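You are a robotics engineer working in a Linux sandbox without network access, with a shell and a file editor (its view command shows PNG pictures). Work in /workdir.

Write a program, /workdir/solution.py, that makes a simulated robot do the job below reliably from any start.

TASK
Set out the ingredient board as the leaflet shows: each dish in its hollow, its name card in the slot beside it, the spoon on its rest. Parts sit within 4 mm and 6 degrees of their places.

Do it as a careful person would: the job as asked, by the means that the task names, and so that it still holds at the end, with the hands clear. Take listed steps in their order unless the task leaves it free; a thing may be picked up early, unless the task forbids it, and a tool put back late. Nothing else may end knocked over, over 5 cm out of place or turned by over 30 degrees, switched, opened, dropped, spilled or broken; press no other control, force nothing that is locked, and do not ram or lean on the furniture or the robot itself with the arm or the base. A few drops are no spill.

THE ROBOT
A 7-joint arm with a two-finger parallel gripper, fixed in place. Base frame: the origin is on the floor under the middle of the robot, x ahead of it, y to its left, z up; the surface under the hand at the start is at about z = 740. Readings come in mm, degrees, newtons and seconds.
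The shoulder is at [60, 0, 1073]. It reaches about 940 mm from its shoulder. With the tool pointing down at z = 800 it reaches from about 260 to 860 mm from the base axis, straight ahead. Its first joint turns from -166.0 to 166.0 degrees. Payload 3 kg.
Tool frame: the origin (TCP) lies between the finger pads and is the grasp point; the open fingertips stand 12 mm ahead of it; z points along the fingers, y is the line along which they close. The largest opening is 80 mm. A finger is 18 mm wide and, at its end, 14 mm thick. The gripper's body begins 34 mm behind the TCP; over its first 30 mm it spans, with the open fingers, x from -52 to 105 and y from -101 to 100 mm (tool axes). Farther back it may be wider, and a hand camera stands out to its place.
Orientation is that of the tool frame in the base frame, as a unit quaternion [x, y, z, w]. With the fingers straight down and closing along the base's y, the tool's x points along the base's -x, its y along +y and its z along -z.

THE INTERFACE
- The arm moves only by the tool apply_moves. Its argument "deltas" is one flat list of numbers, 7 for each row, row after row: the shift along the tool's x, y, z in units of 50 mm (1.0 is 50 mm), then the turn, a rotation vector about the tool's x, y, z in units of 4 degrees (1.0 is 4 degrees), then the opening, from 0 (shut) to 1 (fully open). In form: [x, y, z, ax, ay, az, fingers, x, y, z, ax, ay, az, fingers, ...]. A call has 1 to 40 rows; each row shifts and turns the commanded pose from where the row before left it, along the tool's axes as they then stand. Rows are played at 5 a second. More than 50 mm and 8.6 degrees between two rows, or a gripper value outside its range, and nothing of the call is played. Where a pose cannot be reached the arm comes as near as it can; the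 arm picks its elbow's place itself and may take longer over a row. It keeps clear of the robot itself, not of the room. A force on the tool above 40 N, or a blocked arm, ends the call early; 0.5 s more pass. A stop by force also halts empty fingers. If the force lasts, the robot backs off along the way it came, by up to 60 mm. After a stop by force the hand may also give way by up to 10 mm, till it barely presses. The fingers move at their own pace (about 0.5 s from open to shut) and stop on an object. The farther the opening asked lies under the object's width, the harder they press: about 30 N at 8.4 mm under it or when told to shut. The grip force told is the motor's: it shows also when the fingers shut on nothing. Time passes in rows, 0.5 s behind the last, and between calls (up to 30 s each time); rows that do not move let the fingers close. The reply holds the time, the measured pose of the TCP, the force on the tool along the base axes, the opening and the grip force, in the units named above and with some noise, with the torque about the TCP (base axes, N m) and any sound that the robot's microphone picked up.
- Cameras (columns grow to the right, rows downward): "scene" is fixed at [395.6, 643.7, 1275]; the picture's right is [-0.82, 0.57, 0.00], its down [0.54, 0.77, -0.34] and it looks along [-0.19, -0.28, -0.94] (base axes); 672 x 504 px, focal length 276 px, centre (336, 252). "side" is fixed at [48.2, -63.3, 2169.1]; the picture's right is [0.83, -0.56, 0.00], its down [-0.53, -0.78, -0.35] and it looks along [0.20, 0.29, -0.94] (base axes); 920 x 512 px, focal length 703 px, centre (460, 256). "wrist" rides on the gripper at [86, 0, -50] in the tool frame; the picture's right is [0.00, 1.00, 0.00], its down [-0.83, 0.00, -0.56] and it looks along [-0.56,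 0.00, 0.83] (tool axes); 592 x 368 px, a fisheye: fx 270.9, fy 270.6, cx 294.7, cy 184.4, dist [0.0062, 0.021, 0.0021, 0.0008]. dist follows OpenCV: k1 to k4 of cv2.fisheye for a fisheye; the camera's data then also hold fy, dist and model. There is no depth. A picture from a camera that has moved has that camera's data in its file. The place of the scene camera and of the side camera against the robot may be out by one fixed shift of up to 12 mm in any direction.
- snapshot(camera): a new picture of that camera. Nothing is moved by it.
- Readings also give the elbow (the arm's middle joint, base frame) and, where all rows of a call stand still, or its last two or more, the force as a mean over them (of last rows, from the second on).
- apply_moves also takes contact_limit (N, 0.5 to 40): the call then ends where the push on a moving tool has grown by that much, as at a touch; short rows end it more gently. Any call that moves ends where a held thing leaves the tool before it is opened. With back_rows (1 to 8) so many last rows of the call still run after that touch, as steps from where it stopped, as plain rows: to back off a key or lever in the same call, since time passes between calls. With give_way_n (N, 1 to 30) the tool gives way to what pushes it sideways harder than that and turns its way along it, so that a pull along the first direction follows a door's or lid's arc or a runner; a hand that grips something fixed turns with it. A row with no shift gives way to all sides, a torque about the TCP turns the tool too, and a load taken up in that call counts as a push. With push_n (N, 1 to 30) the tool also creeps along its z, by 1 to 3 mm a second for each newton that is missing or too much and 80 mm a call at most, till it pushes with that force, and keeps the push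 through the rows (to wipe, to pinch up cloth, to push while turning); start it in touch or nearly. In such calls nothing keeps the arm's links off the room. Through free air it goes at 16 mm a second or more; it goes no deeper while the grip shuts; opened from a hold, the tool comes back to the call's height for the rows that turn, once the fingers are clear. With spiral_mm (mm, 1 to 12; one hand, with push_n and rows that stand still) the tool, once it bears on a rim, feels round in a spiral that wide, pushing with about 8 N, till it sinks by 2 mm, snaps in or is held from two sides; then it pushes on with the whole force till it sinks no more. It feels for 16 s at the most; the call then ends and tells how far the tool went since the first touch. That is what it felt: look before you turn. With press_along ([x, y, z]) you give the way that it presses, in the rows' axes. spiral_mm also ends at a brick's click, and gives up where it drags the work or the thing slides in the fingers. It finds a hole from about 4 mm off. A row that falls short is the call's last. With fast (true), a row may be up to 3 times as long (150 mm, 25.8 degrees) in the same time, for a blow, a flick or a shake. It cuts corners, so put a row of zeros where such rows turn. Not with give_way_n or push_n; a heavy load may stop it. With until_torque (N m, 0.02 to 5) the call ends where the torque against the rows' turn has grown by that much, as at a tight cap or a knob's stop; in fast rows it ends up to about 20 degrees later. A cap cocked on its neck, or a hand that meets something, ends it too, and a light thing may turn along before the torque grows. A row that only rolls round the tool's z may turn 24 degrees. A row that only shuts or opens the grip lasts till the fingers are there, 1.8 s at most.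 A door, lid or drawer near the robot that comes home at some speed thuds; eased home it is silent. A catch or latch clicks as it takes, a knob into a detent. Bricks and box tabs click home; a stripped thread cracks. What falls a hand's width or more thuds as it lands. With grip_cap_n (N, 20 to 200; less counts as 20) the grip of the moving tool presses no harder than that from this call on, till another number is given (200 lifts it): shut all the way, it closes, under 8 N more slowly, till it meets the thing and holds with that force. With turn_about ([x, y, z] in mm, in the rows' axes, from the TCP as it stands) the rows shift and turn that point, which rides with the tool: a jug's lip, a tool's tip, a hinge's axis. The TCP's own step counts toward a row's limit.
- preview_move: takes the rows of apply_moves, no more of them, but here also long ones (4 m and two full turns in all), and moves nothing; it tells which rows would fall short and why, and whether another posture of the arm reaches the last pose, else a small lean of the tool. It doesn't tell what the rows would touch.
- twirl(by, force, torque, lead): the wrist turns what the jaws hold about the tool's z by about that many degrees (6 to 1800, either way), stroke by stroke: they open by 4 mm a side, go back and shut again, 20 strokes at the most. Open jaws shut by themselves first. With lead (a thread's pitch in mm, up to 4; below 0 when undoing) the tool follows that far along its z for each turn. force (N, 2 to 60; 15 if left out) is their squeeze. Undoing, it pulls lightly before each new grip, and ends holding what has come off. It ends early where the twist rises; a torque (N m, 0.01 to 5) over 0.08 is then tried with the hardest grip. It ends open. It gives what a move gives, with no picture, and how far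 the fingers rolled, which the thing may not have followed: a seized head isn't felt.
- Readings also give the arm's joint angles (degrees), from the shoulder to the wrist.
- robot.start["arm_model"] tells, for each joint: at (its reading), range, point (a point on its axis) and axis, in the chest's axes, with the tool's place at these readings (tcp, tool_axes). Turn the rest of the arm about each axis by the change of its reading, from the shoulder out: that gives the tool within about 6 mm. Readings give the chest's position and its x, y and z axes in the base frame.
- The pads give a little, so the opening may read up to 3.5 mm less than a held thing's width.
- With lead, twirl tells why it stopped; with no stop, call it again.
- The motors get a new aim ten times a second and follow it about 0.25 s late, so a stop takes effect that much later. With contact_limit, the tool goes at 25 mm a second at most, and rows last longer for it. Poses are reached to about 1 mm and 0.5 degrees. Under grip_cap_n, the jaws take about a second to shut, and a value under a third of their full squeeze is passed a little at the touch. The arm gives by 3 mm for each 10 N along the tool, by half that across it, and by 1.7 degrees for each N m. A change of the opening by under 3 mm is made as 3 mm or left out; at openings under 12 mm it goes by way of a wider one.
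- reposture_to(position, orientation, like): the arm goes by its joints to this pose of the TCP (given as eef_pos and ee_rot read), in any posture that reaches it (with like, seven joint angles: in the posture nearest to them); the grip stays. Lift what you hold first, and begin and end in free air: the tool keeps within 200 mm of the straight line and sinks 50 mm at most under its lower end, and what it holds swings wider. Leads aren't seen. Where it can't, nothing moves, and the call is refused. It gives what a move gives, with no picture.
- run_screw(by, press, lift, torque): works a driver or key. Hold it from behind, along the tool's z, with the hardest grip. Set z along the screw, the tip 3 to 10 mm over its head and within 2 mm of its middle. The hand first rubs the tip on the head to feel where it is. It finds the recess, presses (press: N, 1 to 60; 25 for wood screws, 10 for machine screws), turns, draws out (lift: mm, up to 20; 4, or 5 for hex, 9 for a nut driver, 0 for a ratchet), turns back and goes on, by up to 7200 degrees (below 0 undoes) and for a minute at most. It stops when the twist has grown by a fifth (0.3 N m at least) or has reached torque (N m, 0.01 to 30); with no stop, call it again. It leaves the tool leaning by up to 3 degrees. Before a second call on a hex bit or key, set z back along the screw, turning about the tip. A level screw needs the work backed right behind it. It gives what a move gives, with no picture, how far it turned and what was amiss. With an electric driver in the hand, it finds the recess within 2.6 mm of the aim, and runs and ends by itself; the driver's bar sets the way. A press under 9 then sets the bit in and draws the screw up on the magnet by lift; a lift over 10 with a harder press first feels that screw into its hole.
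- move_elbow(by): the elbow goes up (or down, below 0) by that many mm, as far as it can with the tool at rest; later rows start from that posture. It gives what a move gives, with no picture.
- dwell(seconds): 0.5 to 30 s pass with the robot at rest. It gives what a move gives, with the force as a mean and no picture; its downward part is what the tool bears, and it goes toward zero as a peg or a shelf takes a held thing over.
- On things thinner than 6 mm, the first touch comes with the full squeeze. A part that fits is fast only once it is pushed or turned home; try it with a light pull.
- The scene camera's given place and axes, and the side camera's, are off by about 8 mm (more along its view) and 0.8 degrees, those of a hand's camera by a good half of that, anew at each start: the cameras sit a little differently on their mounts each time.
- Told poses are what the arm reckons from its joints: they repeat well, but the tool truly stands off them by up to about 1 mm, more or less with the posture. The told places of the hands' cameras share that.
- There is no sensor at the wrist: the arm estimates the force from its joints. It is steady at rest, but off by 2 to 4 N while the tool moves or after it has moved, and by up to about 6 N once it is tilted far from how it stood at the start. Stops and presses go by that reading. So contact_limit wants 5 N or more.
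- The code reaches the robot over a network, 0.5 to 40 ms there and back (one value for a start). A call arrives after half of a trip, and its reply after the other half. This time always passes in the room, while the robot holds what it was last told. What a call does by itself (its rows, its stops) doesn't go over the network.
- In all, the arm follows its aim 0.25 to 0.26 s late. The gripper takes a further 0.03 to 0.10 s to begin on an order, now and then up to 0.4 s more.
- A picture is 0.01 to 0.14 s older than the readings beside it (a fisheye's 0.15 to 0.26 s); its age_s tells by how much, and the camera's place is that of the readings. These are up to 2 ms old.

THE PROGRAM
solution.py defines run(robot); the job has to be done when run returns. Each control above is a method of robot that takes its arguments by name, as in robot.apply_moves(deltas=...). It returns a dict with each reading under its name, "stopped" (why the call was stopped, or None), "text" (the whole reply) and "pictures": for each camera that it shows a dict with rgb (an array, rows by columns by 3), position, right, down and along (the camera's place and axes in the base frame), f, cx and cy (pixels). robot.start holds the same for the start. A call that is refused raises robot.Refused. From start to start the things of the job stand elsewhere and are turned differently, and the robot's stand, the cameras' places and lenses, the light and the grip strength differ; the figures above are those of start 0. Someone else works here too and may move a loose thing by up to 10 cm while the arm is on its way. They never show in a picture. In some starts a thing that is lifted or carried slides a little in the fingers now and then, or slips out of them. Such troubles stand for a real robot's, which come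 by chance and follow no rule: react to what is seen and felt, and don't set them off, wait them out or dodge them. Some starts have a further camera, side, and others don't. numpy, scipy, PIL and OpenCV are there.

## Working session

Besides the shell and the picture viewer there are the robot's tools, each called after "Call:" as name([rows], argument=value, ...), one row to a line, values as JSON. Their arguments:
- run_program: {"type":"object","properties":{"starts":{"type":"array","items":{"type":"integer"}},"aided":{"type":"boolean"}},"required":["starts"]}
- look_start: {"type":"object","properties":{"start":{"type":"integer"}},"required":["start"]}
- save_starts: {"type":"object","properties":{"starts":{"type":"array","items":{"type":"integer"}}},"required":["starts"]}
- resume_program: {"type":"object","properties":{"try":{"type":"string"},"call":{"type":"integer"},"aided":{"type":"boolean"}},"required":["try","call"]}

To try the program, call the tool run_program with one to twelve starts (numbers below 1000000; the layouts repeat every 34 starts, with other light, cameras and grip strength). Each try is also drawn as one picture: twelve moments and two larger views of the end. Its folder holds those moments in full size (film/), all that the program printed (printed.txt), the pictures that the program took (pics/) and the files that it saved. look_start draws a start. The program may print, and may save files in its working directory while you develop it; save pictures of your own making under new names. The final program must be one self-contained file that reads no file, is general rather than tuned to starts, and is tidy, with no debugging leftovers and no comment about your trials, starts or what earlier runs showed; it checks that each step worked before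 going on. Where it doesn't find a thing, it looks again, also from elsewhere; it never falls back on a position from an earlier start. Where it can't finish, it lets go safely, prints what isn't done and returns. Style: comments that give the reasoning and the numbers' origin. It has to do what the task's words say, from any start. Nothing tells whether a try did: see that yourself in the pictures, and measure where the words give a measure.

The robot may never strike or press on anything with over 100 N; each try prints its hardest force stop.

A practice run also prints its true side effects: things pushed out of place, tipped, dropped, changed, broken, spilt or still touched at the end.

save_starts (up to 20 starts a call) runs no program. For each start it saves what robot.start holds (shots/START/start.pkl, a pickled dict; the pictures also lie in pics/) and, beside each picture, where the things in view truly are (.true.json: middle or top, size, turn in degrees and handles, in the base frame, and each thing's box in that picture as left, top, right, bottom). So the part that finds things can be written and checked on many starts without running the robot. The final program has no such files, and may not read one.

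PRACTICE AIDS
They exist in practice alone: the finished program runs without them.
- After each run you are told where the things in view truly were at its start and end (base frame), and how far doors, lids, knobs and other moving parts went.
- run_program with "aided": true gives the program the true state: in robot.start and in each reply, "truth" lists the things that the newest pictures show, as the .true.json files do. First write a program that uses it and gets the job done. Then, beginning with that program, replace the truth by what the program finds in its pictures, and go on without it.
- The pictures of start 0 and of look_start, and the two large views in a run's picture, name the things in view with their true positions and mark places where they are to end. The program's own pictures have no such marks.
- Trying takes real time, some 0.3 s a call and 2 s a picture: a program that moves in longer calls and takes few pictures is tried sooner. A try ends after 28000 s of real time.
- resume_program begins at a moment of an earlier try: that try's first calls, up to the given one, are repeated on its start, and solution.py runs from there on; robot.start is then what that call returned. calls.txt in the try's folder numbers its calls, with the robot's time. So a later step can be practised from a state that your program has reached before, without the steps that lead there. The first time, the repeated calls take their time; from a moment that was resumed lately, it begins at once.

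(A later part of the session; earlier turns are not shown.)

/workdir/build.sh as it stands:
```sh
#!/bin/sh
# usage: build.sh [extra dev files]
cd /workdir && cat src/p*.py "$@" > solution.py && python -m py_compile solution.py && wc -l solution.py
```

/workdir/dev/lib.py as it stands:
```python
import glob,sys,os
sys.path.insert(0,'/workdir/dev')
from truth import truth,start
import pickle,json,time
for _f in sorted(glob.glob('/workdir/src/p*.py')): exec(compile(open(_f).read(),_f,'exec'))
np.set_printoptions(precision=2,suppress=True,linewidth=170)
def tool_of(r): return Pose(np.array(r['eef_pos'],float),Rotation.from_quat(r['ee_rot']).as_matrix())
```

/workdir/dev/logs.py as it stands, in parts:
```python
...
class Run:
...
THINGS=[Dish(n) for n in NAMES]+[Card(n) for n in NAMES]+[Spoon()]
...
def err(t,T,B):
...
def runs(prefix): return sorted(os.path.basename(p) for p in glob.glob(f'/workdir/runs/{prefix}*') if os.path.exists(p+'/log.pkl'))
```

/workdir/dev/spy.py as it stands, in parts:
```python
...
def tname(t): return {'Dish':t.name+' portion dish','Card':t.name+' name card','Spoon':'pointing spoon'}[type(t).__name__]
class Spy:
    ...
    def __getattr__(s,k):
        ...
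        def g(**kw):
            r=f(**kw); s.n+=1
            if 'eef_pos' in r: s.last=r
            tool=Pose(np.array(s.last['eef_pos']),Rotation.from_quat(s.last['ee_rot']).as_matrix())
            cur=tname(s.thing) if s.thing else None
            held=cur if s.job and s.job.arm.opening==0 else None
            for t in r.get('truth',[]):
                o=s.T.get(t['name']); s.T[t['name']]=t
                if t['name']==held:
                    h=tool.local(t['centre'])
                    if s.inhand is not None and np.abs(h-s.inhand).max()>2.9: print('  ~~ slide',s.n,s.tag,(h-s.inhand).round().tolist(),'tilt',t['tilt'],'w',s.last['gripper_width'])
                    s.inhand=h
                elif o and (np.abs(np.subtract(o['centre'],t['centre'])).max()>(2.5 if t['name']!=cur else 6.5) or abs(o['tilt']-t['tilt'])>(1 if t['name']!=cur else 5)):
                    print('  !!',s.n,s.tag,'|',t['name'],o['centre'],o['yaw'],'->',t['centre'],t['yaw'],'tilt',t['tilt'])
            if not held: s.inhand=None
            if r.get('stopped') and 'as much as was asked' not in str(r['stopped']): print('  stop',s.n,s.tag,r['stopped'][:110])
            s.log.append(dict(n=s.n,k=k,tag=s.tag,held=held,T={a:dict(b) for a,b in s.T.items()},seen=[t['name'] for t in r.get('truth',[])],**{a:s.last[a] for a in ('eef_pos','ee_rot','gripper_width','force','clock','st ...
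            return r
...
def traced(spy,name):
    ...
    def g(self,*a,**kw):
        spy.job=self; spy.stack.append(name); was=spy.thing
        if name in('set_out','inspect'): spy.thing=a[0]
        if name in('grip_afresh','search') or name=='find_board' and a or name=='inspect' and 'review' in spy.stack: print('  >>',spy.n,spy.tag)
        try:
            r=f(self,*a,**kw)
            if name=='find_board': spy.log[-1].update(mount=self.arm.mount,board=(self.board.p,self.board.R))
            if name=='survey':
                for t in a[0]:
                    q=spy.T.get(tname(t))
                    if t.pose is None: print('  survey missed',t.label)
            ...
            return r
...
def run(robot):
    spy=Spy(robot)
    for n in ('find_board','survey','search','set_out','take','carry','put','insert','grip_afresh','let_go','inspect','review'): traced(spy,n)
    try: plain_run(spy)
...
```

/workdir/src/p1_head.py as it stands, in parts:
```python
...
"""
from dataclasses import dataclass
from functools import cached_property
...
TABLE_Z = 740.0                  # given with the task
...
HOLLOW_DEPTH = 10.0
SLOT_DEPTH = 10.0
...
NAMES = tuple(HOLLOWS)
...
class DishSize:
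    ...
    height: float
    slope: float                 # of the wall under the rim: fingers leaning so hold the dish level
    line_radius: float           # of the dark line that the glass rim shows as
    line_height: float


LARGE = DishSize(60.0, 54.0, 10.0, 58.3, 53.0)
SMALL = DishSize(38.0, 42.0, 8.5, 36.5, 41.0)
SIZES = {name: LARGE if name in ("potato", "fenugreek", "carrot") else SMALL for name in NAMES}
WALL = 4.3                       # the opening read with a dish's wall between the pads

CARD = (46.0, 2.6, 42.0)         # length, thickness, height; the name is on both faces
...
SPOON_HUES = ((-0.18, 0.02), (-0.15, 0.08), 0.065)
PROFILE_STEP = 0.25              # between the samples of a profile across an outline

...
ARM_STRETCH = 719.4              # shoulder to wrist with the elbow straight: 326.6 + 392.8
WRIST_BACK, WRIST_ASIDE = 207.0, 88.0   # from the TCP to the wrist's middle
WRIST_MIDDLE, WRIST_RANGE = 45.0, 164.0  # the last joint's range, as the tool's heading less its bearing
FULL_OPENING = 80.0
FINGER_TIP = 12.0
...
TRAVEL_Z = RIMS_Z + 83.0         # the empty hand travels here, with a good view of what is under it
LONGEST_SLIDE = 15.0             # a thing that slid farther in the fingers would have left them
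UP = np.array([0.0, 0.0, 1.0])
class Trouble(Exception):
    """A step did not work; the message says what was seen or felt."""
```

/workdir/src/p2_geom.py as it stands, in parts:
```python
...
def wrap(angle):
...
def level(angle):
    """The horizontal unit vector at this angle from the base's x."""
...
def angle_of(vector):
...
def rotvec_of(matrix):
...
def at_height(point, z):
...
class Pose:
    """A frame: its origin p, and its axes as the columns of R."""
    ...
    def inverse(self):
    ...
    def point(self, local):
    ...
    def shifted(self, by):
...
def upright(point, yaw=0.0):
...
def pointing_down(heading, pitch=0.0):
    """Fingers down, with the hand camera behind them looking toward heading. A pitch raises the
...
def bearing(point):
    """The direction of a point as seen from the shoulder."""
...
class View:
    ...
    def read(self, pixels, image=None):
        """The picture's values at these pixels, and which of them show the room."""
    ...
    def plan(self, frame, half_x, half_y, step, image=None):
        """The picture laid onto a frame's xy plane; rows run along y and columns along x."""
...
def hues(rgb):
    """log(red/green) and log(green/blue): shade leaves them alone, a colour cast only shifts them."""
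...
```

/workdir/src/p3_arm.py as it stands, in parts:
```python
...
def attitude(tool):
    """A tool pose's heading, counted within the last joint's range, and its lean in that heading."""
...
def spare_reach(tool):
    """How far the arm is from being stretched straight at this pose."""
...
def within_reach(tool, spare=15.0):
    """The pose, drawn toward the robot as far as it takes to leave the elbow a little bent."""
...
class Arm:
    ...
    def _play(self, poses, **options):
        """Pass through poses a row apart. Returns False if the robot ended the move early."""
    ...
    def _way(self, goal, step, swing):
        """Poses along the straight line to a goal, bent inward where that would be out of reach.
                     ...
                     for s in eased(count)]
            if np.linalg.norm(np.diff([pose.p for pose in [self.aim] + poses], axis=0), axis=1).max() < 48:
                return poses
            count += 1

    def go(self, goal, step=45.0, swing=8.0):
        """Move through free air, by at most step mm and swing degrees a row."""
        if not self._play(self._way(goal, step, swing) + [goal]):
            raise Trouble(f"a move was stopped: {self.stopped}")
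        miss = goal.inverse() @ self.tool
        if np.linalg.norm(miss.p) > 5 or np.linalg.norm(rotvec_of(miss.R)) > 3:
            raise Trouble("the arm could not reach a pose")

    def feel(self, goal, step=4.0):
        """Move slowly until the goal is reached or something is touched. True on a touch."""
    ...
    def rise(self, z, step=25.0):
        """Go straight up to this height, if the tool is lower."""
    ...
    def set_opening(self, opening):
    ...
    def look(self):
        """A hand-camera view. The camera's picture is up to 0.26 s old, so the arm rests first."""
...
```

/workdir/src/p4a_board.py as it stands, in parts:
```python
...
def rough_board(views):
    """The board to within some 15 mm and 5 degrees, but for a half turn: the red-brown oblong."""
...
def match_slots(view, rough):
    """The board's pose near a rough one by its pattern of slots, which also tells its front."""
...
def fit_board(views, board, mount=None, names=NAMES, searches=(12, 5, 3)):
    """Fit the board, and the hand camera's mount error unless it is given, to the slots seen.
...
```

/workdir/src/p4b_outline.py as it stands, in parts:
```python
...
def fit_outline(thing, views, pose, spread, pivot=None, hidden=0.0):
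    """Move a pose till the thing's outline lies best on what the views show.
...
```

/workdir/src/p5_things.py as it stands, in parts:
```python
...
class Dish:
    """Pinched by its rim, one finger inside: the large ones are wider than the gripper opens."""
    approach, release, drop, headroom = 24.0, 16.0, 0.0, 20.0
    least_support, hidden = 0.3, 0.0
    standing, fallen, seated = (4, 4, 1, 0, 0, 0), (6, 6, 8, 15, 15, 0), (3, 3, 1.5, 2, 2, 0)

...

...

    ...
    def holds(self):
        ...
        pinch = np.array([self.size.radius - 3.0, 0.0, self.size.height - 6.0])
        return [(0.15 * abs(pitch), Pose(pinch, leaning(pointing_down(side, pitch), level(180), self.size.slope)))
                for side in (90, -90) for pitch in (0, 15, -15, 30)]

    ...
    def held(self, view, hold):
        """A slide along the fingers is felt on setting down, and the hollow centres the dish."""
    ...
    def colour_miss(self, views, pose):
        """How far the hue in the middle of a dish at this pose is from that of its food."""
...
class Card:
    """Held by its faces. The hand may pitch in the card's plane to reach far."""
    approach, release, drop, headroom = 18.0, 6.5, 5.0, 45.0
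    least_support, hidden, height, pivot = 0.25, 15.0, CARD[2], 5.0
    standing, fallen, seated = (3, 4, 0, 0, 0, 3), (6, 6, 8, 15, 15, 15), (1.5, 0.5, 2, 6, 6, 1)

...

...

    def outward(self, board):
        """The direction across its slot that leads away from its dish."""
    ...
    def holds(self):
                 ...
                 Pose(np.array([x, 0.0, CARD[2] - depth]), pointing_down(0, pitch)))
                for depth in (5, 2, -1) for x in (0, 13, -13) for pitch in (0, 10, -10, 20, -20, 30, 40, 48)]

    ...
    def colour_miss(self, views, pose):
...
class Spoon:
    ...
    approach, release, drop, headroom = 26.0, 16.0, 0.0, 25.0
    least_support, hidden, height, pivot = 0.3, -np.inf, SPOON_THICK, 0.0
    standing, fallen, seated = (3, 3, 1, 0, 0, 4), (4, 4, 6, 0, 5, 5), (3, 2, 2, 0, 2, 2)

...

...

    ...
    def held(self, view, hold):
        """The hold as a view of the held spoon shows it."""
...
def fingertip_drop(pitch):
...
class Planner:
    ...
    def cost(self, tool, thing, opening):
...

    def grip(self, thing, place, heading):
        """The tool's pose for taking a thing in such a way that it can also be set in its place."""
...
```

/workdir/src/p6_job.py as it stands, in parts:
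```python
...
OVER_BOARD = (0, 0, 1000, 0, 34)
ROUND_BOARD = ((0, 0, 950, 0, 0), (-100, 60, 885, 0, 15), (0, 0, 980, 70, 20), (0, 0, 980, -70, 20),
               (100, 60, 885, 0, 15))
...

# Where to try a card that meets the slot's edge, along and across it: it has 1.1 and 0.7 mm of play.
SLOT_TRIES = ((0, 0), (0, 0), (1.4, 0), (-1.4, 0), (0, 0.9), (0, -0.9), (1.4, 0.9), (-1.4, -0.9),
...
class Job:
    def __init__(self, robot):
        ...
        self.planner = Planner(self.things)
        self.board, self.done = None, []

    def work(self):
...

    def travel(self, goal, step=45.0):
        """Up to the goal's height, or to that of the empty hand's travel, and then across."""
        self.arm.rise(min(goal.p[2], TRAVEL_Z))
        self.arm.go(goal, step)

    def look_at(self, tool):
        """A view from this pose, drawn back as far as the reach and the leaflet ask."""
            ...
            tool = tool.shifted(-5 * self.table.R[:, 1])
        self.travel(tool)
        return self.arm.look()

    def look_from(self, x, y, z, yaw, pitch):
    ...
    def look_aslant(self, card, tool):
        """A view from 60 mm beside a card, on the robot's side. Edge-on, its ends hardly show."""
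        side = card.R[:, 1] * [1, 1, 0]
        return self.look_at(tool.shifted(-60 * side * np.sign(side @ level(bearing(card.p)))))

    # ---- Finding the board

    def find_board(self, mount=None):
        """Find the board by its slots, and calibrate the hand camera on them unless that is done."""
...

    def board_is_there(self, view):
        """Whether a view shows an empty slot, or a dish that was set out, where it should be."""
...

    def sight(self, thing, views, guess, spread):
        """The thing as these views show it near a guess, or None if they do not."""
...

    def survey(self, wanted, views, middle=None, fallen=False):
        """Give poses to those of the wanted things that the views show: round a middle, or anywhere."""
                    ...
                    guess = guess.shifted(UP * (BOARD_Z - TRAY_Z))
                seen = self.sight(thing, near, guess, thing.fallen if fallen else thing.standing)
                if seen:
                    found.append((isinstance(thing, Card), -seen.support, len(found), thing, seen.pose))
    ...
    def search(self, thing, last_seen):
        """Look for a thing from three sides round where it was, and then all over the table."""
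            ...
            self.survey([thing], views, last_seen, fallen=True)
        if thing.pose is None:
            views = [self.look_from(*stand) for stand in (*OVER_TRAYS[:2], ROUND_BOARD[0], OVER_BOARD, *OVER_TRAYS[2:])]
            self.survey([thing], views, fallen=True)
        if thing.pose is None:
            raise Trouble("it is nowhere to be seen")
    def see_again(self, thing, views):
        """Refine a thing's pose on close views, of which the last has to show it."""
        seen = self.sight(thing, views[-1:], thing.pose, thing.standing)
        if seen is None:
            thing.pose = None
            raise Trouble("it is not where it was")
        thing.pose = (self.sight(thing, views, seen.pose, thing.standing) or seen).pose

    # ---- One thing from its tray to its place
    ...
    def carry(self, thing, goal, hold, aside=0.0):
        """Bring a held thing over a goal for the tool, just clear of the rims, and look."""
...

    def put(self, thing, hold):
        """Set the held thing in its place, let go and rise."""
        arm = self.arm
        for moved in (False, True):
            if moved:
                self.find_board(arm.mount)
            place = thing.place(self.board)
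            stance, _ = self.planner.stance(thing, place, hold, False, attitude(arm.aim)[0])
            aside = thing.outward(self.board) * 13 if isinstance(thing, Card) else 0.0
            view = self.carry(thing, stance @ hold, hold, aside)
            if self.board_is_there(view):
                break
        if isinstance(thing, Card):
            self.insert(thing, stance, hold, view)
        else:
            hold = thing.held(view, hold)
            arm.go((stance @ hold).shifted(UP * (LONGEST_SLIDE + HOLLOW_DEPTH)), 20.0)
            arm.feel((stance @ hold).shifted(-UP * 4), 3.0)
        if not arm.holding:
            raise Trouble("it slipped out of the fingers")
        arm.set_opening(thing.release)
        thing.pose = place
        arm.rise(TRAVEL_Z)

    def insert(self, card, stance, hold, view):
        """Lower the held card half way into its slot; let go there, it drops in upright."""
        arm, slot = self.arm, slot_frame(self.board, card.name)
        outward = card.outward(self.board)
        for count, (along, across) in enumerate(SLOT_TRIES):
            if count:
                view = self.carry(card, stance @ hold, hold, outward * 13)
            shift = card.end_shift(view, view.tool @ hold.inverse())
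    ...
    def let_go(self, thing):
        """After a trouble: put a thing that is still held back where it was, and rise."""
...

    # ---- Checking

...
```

View /workdir/runs/014_start37/film/11_707s.png

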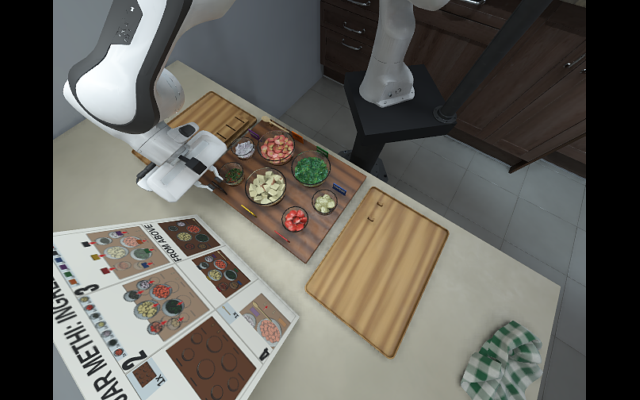

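```bash
cd /workdir && cp -r src v/src_before_fixes && python - <<'E'
import re
def sub(f,a,b):
    s=open(f).read(); assert s.count(a)==1,(f,a,s.count(a)); open(f,'w').write(s.replace(a,b))
h='src/p1_head.py'
sub(h,'''    slope: float                 # of the wall under the rim: fingers leaning so hold the dish level
''','')
sub(h,'''LARGE = DishSize(60.0, 54.0, 10.0, 58.3, 53.0)
SMALL = DishSize(38.0, 42.0, 8.5, 36.5, 41.0)
SIZES = {name: LARGE if name in ("potato", "fenugreek", "carrot") else SMALL for name in NAMES}
WALL = 4.3                       # the opening read with a dish's wall between the pads
''','''LARGE = DishSize(60.0, 54.0, 58.3, 53.0)
SMALL = DishSize(38.0, 42.0, 36.5, 41.0)
SIZES = {name: LARGE if name in ("potato", "fenugreek", "carrot") else SMALL for name in NAMES}
# The lean at which the fingers carry a dish level: the slope of its wall and its sag in the pads.
LEANS = {"tomato": 8.5, "potato": 10.0, "chilli": 12.0, "ginger": 12.4, "onion": 8.5,
         "fenugreek": 10.0, "carrot": 10.0}
''')
sub(h,'''WRIST_BACK, WRIST_ASIDE''','''ARM_FOLDED = 215.0               # the same with the elbow shut, with 25 mm to spare
WRIST_BACK, WRIST_ASIDE''')
sub(h,'''PROFILE_STEP = 0.25 ''','''FAINT = 0.18                     # the least support for an outline in a distant view (see Sighting)
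PROFILE_STEP = 0.25 ''')

a='src/p3_arm.py'
sub(a,'''            if np.linalg.norm(np.diff([pose.p for pose in [self.aim] + poses], axis=0), axis=1).max() < 48:
                return poses
''','''            rows = [before.inverse() @ after for before, after in zip([self.aim] + poses, poses)]
            if all(np.linalg.norm(row.p) < 48 and np.linalg.norm(rotvec_of(row.R)) < 8.4 for row in rows):
                return poses         # the robot's limits for a row are 50 mm and 8.6 degrees
''')
sub(a,'''    def go(self, goal, step=45.0, swing=8.0):
        """Move through free air, by at most step mm and swing degrees a row."""
        if not self._play(self._way(goal, step, swing) + [goal]):
            raise Trouble(f"a move was stopped: {self.stopped}")
        miss = goal.inverse() @ self.tool
        if np.linalg.norm(miss.p) > 5 or np.linalg.norm(rotvec_of(miss.R)) > 3:
            raise Trouble("the arm could not reach a pose")
''','''    def go(self, goal, step=45.0, within=5.0):
        """Move through free air, by at most step mm a row, and make sure of arriving."""
        if not self._play(self._way(goal, step, 8.0) + [goal]):
            raise Trouble(f"a move was stopped: {self.stopped}")
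        miss = goal.inverse() @ self.tool
        if np.linalg.norm(miss.p) > within or np.linalg.norm(rotvec_of(miss.R)) > 0.6 * within:
            raise Trouble("the arm could not reach a pose")
''')

t='src/p5_things.py'
sub(t,'level(180), self.size.slope)))','level(180), LEANS[self.name])))')
sub(t,'(3, 3, 1.5, 2, 2, 0)','(3, 3, 0.7, 1.2, 1.2, 0)')
sub(t,'approach, release, drop, headroom = 18.0, 6.5, 5.0, 45.0','approach, release, drop, headroom = 18.0, 7.8, 5.0, 45.0\n    loose = 4.3                  # an opening that frees the card but lets it lean by only 1.5 degrees')
sub(t,'(1.5, 0.5, 2, 6, 6, 1)','(1.5, 0.5, 1, 6, 2, 1)')
sub(t,'(3, 2, 2, 0, 2, 2)','(3, 2, 1, 0, 1.5, 2)')
sub(t,'''    def grip(self, thing, place, heading):''','''    def press(self, card, point, heading):
        """The tool's pose for pressing the shut fingertips on a point of a card's top edge."""
        options = []
        for pitch in card.pitches:
            for yaw in (card.pose.yaw, card.pose.yaw + 180):
                tool = Pose(point + UP * fingertip_drop(pitch), pointing_down(yaw, pitch))
                options.append((0.15 * abs(pitch) + self.cost(tool, card, 0.0)
                                + 0.01 * abs(attitude(tool)[0] - heading), tool))
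        return min(options, key=lambda option: option[0])[1]

    def grip(self, thing, place, heading):''')
sub(t,'for x in (0, 13, -13) for pitch in (0, 10, -10, 20, -20, 30, 40, 48)]','for x in (0, 13, -13) for pitch in self.pitches]')
sub(t,'''    least_support, hidden, height, pivot = 0.25''','''    pitches = (0, 10, -10, 20, -20, 30, 40, 48)
    least_support, hidden, height, pivot = 0.25''')

j='src/p6_job.py'
sub(j,'self.board, self.done = None, []','self.board, self.done = None, []\n        self.taken_at, self.board_lost = None, False')
sub(j,'''    def travel(self, goal, step=45.0):
        """Up to the goal's height, or to that of the empty hand's travel, and then across."""
        self.arm.rise(min(goal.p[2], TRAVEL_Z))
        self.arm.go(goal, step)
''','''    def travel(self, goal, step=45.0, within=5.0):
        """Up to the goal's height, or to that of the empty hand's travel, and then across."""
        self.arm.rise(min(goal.p[2], TRAVEL_Z))
        self.arm.go(goal, step, within)
''')
sub(j,'''        self.travel(tool)
        return self.arm.look()
''','''        self.travel(tool, within=40.0)   # a view carries its true pose, so falling short does no harm
        return self.arm.look()
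''')
sub(j,'''        """A view from 60 mm beside a card, on the robot's side. Edge-on, its ends hardly show."""
        side = card.R[:, 1] * [1, 1, 0]
        return self.look_at(tool.shifted(-60 * side * np.sign(side @ level(bearing(card.p)))))
''','''        """A view from 60 mm beside a card, on the robot's side if the arm folds that far. Edge-on,
        the card's ends hardly show."""
        side = level(card.yaw + 90)
        inward = -60 * side * np.sign(side @ level(bearing(card.p)))
        cramped = ARM_STRETCH - spare_reach(tool.shifted(inward)) < ARM_FOLDED
        return self.look_at(tool.shifted(-inward if cramped else inward))
''')
s=open(j).read()
a0=s.index('    def find_board(self'); a1=s.index('    def board_is_there')
s=s[:a0]+'''    def find_board(self):
        """Find the board by its empty slots. The first time, calibrate the hand camera on them."""
        empty = [card.name for card in self.cards if card not in self.done]
        known, self.board_lost = self.board, False
        self.arm.opening = FULL_OPENING
        self.board = known or rough_board(self.first_views)
        for _ in range(3):
            views = [self.look_from(*OVER_BOARD)]
            self.board = match_slots(views[0], self.board)
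            views += [self.look_from(*stand) for stand in ROUND_BOARD]
            board, mount, agreeing = fit_board(views, self.board, known and self.arm.mount, empty)
            if agreeing >= max(2 * len(empty), 3):
                break
            self.board = known or rough_board(views)
        else:
            raise Trouble("the board's slots were not found")
        if known is None:
            rgb, seen = views[0].plan(board, 200, 150, 4)
            self.arm.mount, self.arm.board_hue = mount, np.median(hues(rgb[seen]), 0)
        for thing in self.done:
            thing.pose = thing.place(board)
        self.board = board

'''+s[a1:]
a0=s.index('    def sight(self'); a1=s.index('    def survey(self')
s=s[:a0]+'''    def sight(self, thing, views, guess, spread, least_support=None):
        """The thing as these views show it near a guess, or None if they do not."""
        guesses = [guess] + [guess @ upright(np.zeros(3), 180)] * isinstance(thing, Spoon)
        seen = max((fit_outline(thing, views, pose, spread, pose.shifted(UP * thing.pivot), thing.hidden)
                    for pose in guesses), key=lambda seen: seen.support)
        sure = seen.support >= (least_support or thing.least_support) and seen.share > 0.15
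        return seen if sure and thing.colour_miss(views, seen.pose) < 0.11 else None

'''+s[a1:]
open(j,'w').write(s)
sub(j,'''                seen = self.sight(thing, near, guess, thing.fallen if fallen else thing.standing)
''','''                seen = self.sight(thing, near, guess, thing.standing, FAINT)
                # A pose that is free to tilt always fits a little better, so it has to be much better.
                askew = fallen and self.sight(thing, near, guess, thing.fallen)
                if askew and (seen is None or askew.support > 1.3 * seen.support):
                    seen = askew
''')
sub(j,'''        seen = self.sight(thing, views[-1:], thing.pose, thing.standing)
        if seen is None:
            thing.pose = None
            raise Trouble("it is not where it was")
        thing.pose = (self.sight(thing, views, seen.pose, thing.standing) or seen).pose
''','''        before, seen = thing.pose, self.sight(thing, views[-1:], thing.pose, thing.standing)
        if seen is None:
            thing.pose = None
            raise Trouble("it is not where it was")
        thing.pose = (self.sight(thing, views, seen.pose, thing.standing) or seen).pose
        if abs(wrap(thing.pose.yaw - before.yaw)) > 90:
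            raise Trouble("it lies the other way round")
''')
sub(j,'''            try:
                if thing.pose is None:
                    self.search(thing, last_seen)
''','''            try:
                if self.board_lost:
                    self.find_board()
                if thing.pose is None:
                    self.search(thing, last_seen)
''')
s=open(j).read()
a0=s.index('    def put(self'); a1=s.index('    def insert(self')
s=s[:a0]+'''    def put(self, thing, hold):
        """Set the held thing in its place, let go and rise."""
        arm, place = self.arm, thing.place(self.board)
        stance, _ = self.planner.stance(thing, place, hold, False, attitude(arm.aim)[0])
        aside = thing.outward(self.board) * CARD_ASIDE if isinstance(thing, Card) else 0.0
        view = self.carry(thing, stance @ hold, hold, aside)
        # What is held hides part of the board, so a second look is taken from nearer its middle.
        if not self.board_is_there(view):
            inward = 40 * level(angle_of(self.board.p - place.p))
            self.board_lost = not self.board_is_there(self.carry(thing, stance @ hold, hold, inward))
            if self.board_lost:
                raise Trouble("the board is not where it was")
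            view = self.carry(thing, stance @ hold, hold, aside)
        if isinstance(thing, Card):
            self.insert(thing, stance, hold, view)
        else:
            hold = thing.held(view, hold)
            arm.go((stance @ hold).shifted(UP * (LONGEST_SLIDE + HOLLOW_DEPTH)), 20.0)
            arm.feel((stance @ hold).shifted(-UP * 4), 3.0)
        if not arm.holding:
            raise Trouble("it slipped out of the fingers")
        if isinstance(thing, Card):
            arm.set_opening(thing.loose)     # opening pads flick a card, so it first settles between them
        arm.set_opening(thing.release)
        thing.pose = place
        arm.rise(TRAVEL_Z)

'''+s[a1:]
a0=s.index('    # ---- Checking'); 
s=s[:a0]+'''    def withdraw(self):
        """Set down whatever is still held, just where the hand is, and lift the hand clear."""
        arm = self.arm
        arm.aim = arm.tool
        if arm.holding:
            arm.feel(Pose(at_height(arm.aim.p, TABLE_Z + FINGER_TIP), arm.aim.R))
            arm.set_opening(Dish.release)
        arm.rise(TRAVEL_Z)

    # ---- Checking

    def sits_well(self, thing, seen):
        """Within 3.3 mm and 4.5 degrees: what the task allows, less what the measure may be out.
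        Height is the least sure measure, and whatever rides on an edge is 8 mm or more too high."""
        if seen is None:
            return False
        off = thing.place(self.board).inverse() @ seen.pose
        middle = UP * thing.height / 2
        miss = off.point(middle) - middle
        askew = 0.0 if isinstance(thing, Dish) else abs(wrap(off.yaw))
        return np.linalg.norm(miss[:2]) < 3.3 and abs(miss[2]) < 5.0 and max(off.tilt, askew) < 4.5

    def inspect(self, thing):
        """Make sure, from over its place, that a thing sits well. A leaning card is set upright."""
        place = thing.place(self.board)
        for drags_left in (3, 2, 1, 0):
            self.arm.opening = 40.0
            over = self.arm.aim
            views = [self.look_at(over)]
            if isinstance(thing, Card):
                views.append(self.look_aslant(place, over))
            seen = self.sight(thing, views, place, thing.seated)
            thing.pose = seen and seen.pose
            if self.sits_well(thing, seen):
                return
            if not (isinstance(thing, Card) and seen and drags_left):
                break
            self.straighten(thing)
        self.board_lost = not any(map(self.board_is_there, views))
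        raise Trouble("it does not sit well in its place")

    def straighten(self, card):
        """Drag a leaning card upright by its top edge: beside its dish there is no room to grip it.

        Its top is 3.5 to 6 mm off upright, and from within 1.5 mm of it the card rights itself.
        """
        arm, place = self.arm, card.place(self.board)
        back = -place.R[:, 1] * np.sign(card.pose.R[:, 2] @ place.R[:, 1])
        top = place.point(UP * CARD[2]) - 3 * back + 4 * card.outward(self.board)
        press = self.planner.press(card, top, attitude(arm.aim)[0])
        arm.opening = 0.0
        self.travel(within_reach(Pose(at_height(press.p, TRAVEL_Z), press.R), 1.0))
        arm.go(press.shifted(UP * (SLOT_DEPTH + 5)), 20.0)
        if not arm.feel(press.shifted(-UP * 5), 1.5) or arm.tool.p[2] > press.p[2] + 4:
            raise Trouble("it does not stand on the floor of its slot")
        arm.go(arm.aim.shifted(-UP * 1.0), 1.0)   # the arm's give makes this a push of 3 N
        arm.go(arm.aim.shifted(back * 4.5), 1.5)
        arm.rise(TRAVEL_Z)

    def review(self):
        """Look over the whole board once more, and closer at whatever seems amiss."""
        self.arm.opening = FULL_OPENING
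        views = [self.look_from(x, y, 930, yaw, 15) for x, y, yaw in
                 ((-120, 90, 0), (-120, -70, -40), (120, -70, 40), (120, 90, 0))]
        for thing in list(self.done):
            place = thing.place(self.board)
            near = sorted(views, key=lambda view: np.linalg.norm(view.pose.p - place.p))[:3]
            if not self.sits_well(thing, self.sight(thing, near, place, thing.seated)):
                try:
                    grip, _ = self.planner.grip(thing, place, attitude(self.arm.aim)[0])
                    self.travel(within_reach(Pose(at_height(grip.p, TRAVEL_Z), grip.R), 1.0))
                    self.inspect(thing)
                except Trouble as trouble:
                    print(f"{thing.label}: {trouble}")
                    self.done.remove(thing)
                    self.let_go(thing)


def run(robot):
    job = Job(robot)
    try:
        job.work()
    except (Trouble, robot.Refused) as trouble:
        print(f"Stopped: {trouble}")
        with suppress(Trouble, robot.Refused):
            job.withdraw()
    left = [thing.label for thing in job.things if thing not in job.done]
    print("Not in place: " + ", ".join(left) if left else "The board is set out.")
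'''
s=s.replace('outward * 13','outward * CARD_ASIDE')
s=s.replace('''# Where to try a card that meets''','''CARD_ASIDE = 14.0                # a carried card waits this far beside its slot, so as not to hide it
# Where to try a card that meets''')
open(j,'w').write(s)
sub(h,'from dataclasses import dataclass','from contextlib import suppress\nfrom dataclasses import dataclass')
E
sed -i "s/'grip_afresh','let_go','inspect','review'): traced/'grip_afresh','let_go','inspect','straighten','review'): traced/; s/if name in('grip_afresh','search') or name=='find_board' and a or/if name in('grip_afresh','search','straighten') or name=='find_board' and spy.n or/" dev/spy.py && ./build.sh dev/spy.py && cd dev && python e5.py 014 && python e8.py 014
```

```text
1484 solution.py
014_start34 26 [0. 0. 0.] [ 0.  0. -0.  0. -0. -0.] end -0.60 slot [ 0.22 -0.08] n7 -> end -0.60 slot [ 0.22 -0.08] n7 [-0.9 -0.  -0.6 -1.3  0.1 -0.6 -0.9]
014_start35 26 [-0.  0.  0.] [ 0. -0.  0. -0. -0. -0.] end -1.10 slot [ 0.01 -0.14] n7 -> end -1.10 slot [ 0.01 -0.14] n7 [-1.2 -0.3 -1.1 -0.8 -1.6 -0.7 -1.2]
014_start36 26 [-0.  0.  0.] [ 0. -0.  0. -0. -0. -0.] end -0.20 slot [0.27 0.47] n7 -> end -0.20 slot [0.27 0.47] n7 [-0.2  0.4 -0.3 -1.5  0.2  0.1 -0.5]
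014_start37 26 [ 0. -0.  0.] [-0.  0.  0.  0. -0.  0.] end 0.55 slot [ 0.51 -0.33] n7 -> end 0.55 slot [ 0.51 -0.33] n7 [ 0.7  0.7  1.5  nan -0.1 -1.1  0.4]
014_start38 29 [0. 0. 0.] [ 0. -0.  0. -0. -0. -0.] end -0.70 slot [0.06 0.37] n7 -> end -0.70 slot [0.06 0.37] n7 [-1.4 -1.5 -1.6 -0.7 -0.4  0.3 -0.3]
014_start39 26 [-0.  0.  0.] [ 0.  0.  0. -0.  0. -0.] end -0.00 slot [-0.11 -0.29] n7 -> end -0.00 slot [-0.11 -0.29] n7 [-0.  -0.   1.  -0.1 -0.  -0.2 -0. ]
014_start40 27 [ 0. -0.  0.] [ 0.  0.  0.  0. -0. -0.] end -1.90 slot [-0.81  0.55] n7 -> end -1.90 slot [-0.81  0.55] n7 [-2.9 -2.5 -2.2 -1.9 -1.4 -1.6 -1.9]
014_start41 26 [ 0. -0.  0.] [-0. -0.  0. -0.  0.  0.] end 0.50 slot [-0.02 -0.57] n7 -> end 0.50 slot [-0.02 -0.57] n7 [ 0.6 -0.9  1.  -0.5 -0.2  0.5  0.5]
start34 562 R carrot card fit[-1.5 -0.2 -0.6] true[-0.3  0.1 -0.2] rot[ 3. -1. -0.] t0 s0.53/0.7 c0.00
start36 323 I ginger card fit[ 0.   1.  -0.3] true[-0.2  0.1 -0.2] rot[-3. -0.  1.] t0 s0.66/1.0 c0.00
start38 269 I ginger card fit[0.5 0.2 2. ] true[ 0.2 -1.3 -0.2] rot[-1.  0. -1.] t0 s0.61/1.0 c0.00
start40 284 I potato card fit[ 0.1 -1.1 -1.4] true[ 2.1 -2.2 -0.2] rot[ 4.  1. -0.] t5 s0.70/1.0 c0.00
start40 350 I ginger card fit[-1.2  0.9 -0.3] true[ 1.2 -0.2 -0.2] rot[-2. -0.  1.] t0 s0.67/1.0 c0.00
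start40 391 I onion card fit[-0.7  0.1 -0.1] true[ 1.3 -1.4 -0.2] rot[-2. -0.  0.] t0 s0.71/1.0 c0.00
start41 528 I tomato card fit[ 1.2  0.5 -0.2] true[-15.5   0.9   6.8] rot[-3.  2. -0.] t25 s0.27/1.0 c0.00
start41 673 I ginger card fit[ 1.9 -2.3  1.8] true[-0.2 -1.9 -0.2] rot[ 8.  0. -0.] t6 s0.62/1.0 c0.00
IDish 56 mean [ 0.04  0.06 -0.03  0.53  0.58] sd [0.57 0.81 0.48 0.39] min 0.4
ICard 56 mean [ 0.31  0.19 -0.08  0.61  0.69] sd [2.38 0.75 1.25 3.11] min 0.27
ISpoon 8 mean [ 0.23 -0.11  0.76  1.06  0.73] sd [0.4  0.7  0.55 0.4 ] min 0.69
RDish 56 mean [ 0.14 -0.11  0.06  0.62  0.57] sd [0.57 0.67 0.44 0.33] min 0.44
RCard 56 mean [-0.04  0.11 -0.36  1.24  0.59] sd [0.7  0.57 0.9  0.73] min 0.47
RSpoon 8 mean [-0.09 -0.12  0.83  0.66  0.53] sd [0.84 0.85 0.18 0.44] min 0.38
```

```bash
cd /workdir/dev && cat > e12.py <<'E'
from logs import *
import collections
def one(run):
    R=Run(run); out=[]
    for t in THINGS:
        E=[e for e in R.snaps if e['tag']=='set_out/inspect '+t.label]; n=2 if isinstance(t,Card) else 1
        if not E: continue
        V=[R.view(e) for e in E[:n]]; place=t.place(R.B)
        a,b=(fit_outline(t,V,place,sp,place.shifted(UP*t.pivot),t.hidden) for sp in (t.seated,t.fallen))
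        r=fit_outline(t,V,place@upright(np.zeros(3),180),t.seated,None,t.hidden).support if isinstance(t,Spoon) else 0
        out.append((t.label,a.support,b.support/a.support,err(t,E[0]['T'],R.B)[2],r))
    return out
if __name__=='__main__':
    from multiprocessing import Pool
    A=collections.defaultdict(list)
    with Pool(2) as p:
        for out in p.imap(one,[r for a in sys.argv[1:] for r in runs(a)]):
            for o in out: A[o[0]].append(o[1:])
    for k,a in A.items(): a=np.array(a); print(k.ljust(15),np.sort(a[:,0])[:3],np.sort(a[:,1])[-3:],a[:,3].max().round(2))
E
python e12.py 014
```

```text
tomato dish     [0.59 0.64 0.64] [1.03 1.03 1.04] 0.0
potato dish     [0.48 0.48 0.5 ] [1.01 1.01 1.05] 0.0
chilli dish     [0.55 0.56 0.57] [1.03 1.03 1.03] 0.0
ginger dish     [0.63 0.66 0.66] [1.02 1.02 1.02] 0.0
onion dish      [0.67 0.68 0.69] [1.02 1.02 1.03] 0.0
fenugreek dish  [0.44 0.46 0.47] [1.03 1.06 1.06] 0.0
carrot dish     [0.4  0.4  0.41] [1.06 1.07 1.08] 0.0
tomato card     [0.27 0.67 0.7 ] [1.01 1.01 1.21] 0.0
potato card     [0.63 0.7  0.71] [1.02 1.02 1.15] 0.0
chilli card     [0.6  0.67 0.71] [1.02 1.23 1.26] 0.0
ginger card     [0.54 0.59 0.61] [1.03 1.03 1.2 ] 0.0
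onion card      [0.59 0.62 0.64] [1.03 1.06 1.08] 0.0
fenugreek card  [0.66 0.69 0.71] [1.01 1.02 1.03] 0.0
carrot card     [0.6  0.67 0.69] [1.02 1.05 1.1 ] 0.0
spoon           [0.69 0.71 0.72] [1.07 1.07 1.13] 0.33
```

```bash
cd /workdir && python - <<'E'
def sub(f,a,b):
    s=open(f).read(); assert s.count(a)==1,(f,a,s.count(a)); open(f,'w').write(s.replace(a,b))
t='src/p5_things.py'; j='src/p6_job.py'
sub(t,'    least_support, hidden = 0.3, 0.0\n','    least_support, seated_support, hidden = 0.3, 0.3, 0.0\n')
sub(t,'least_support, hidden, height, pivot = 0.25, 15.0,','least_support, seated_support, hidden, height, pivot = 0.25, 0.4, 15.0,')
sub(t,'least_support, hidden, height, pivot = 0.3, -np.inf,','least_support, seated_support, hidden, height, pivot = 0.3, 0.4, -np.inf,')
sub(j,'self.sight(thing, views, place, thing.seated)','self.sight(thing, views, place, thing.seated, thing.seated_support)')
sub(j,'self.sight(thing, near, place, thing.seated)','self.sight(thing, near, place, thing.seated, thing.seated_support)')
E
cat > dev/exp3.py <<'E'

plain_work=Job.work
def work(self):
    plain_work(self)
    arm=self.arm; spy=arm.robot; print('--- lean tests at',spy.n)
    plain_sits=Job.sits_well
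    for k,card in enumerate(self.cards*2):
        place=card.place(self.board); sign=(1,-1)[k//7]; way=card.outward(self.board)*sign
        card.pose=place
        press=self.planner.press(card,place.point(UP*42)+4*card.outward(self.board),attitude(arm.aim)[0])
        arm.opening=0.0; self.travel(within_reach(Pose(at_height(press.p,TRAVEL_Z),press.R),1.0)); arm.go(press.shifted(UP*10),20.0)
        touched=arm.feel(press.shifted(-UP*5),1.5); dz=arm.tool.p[2]-press.p[2]
        arm.go(arm.aim.shifted(-UP*1.0),1.0); f=spy.last['force'][2]; arm.go(arm.aim.shifted(way*(4.2,5.2)[k%2]),1.5); arm.rise(TRAVEL_Z)
        rec=[]
        def sits(s,thing,seen):
            rec.append((spy.T[tname(thing)]['tilt'],seen and round(float(np.degrees(seen.pose.R[:,2]@way)),1))); return plain_sits(s,thing,seen)
        Job.sits_well=sits
        try: self.inspect(card)
        except Trouble as e: rec.append(str(e))
        Job.sits_well=plain_sits
        print('LEAN',card.name,sign,'pitch',round(press.tilt),'touch',touched,round(dz,1),f,rec)
Job.work=work
E
cp dev/spy.py v/spy_quiet.py && sed -i "s/                    print('  !!'/                    if 'straighten' not in s.tag and s.tag: print('  !!'/; s/if name in('grip_afresh','search','straighten')/if name in('grip_afresh','search')/" v/spy_quiet.py && ./build.sh v/spy_quiet.py dev/exp3.py
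```

```text
1506 solution.py
```

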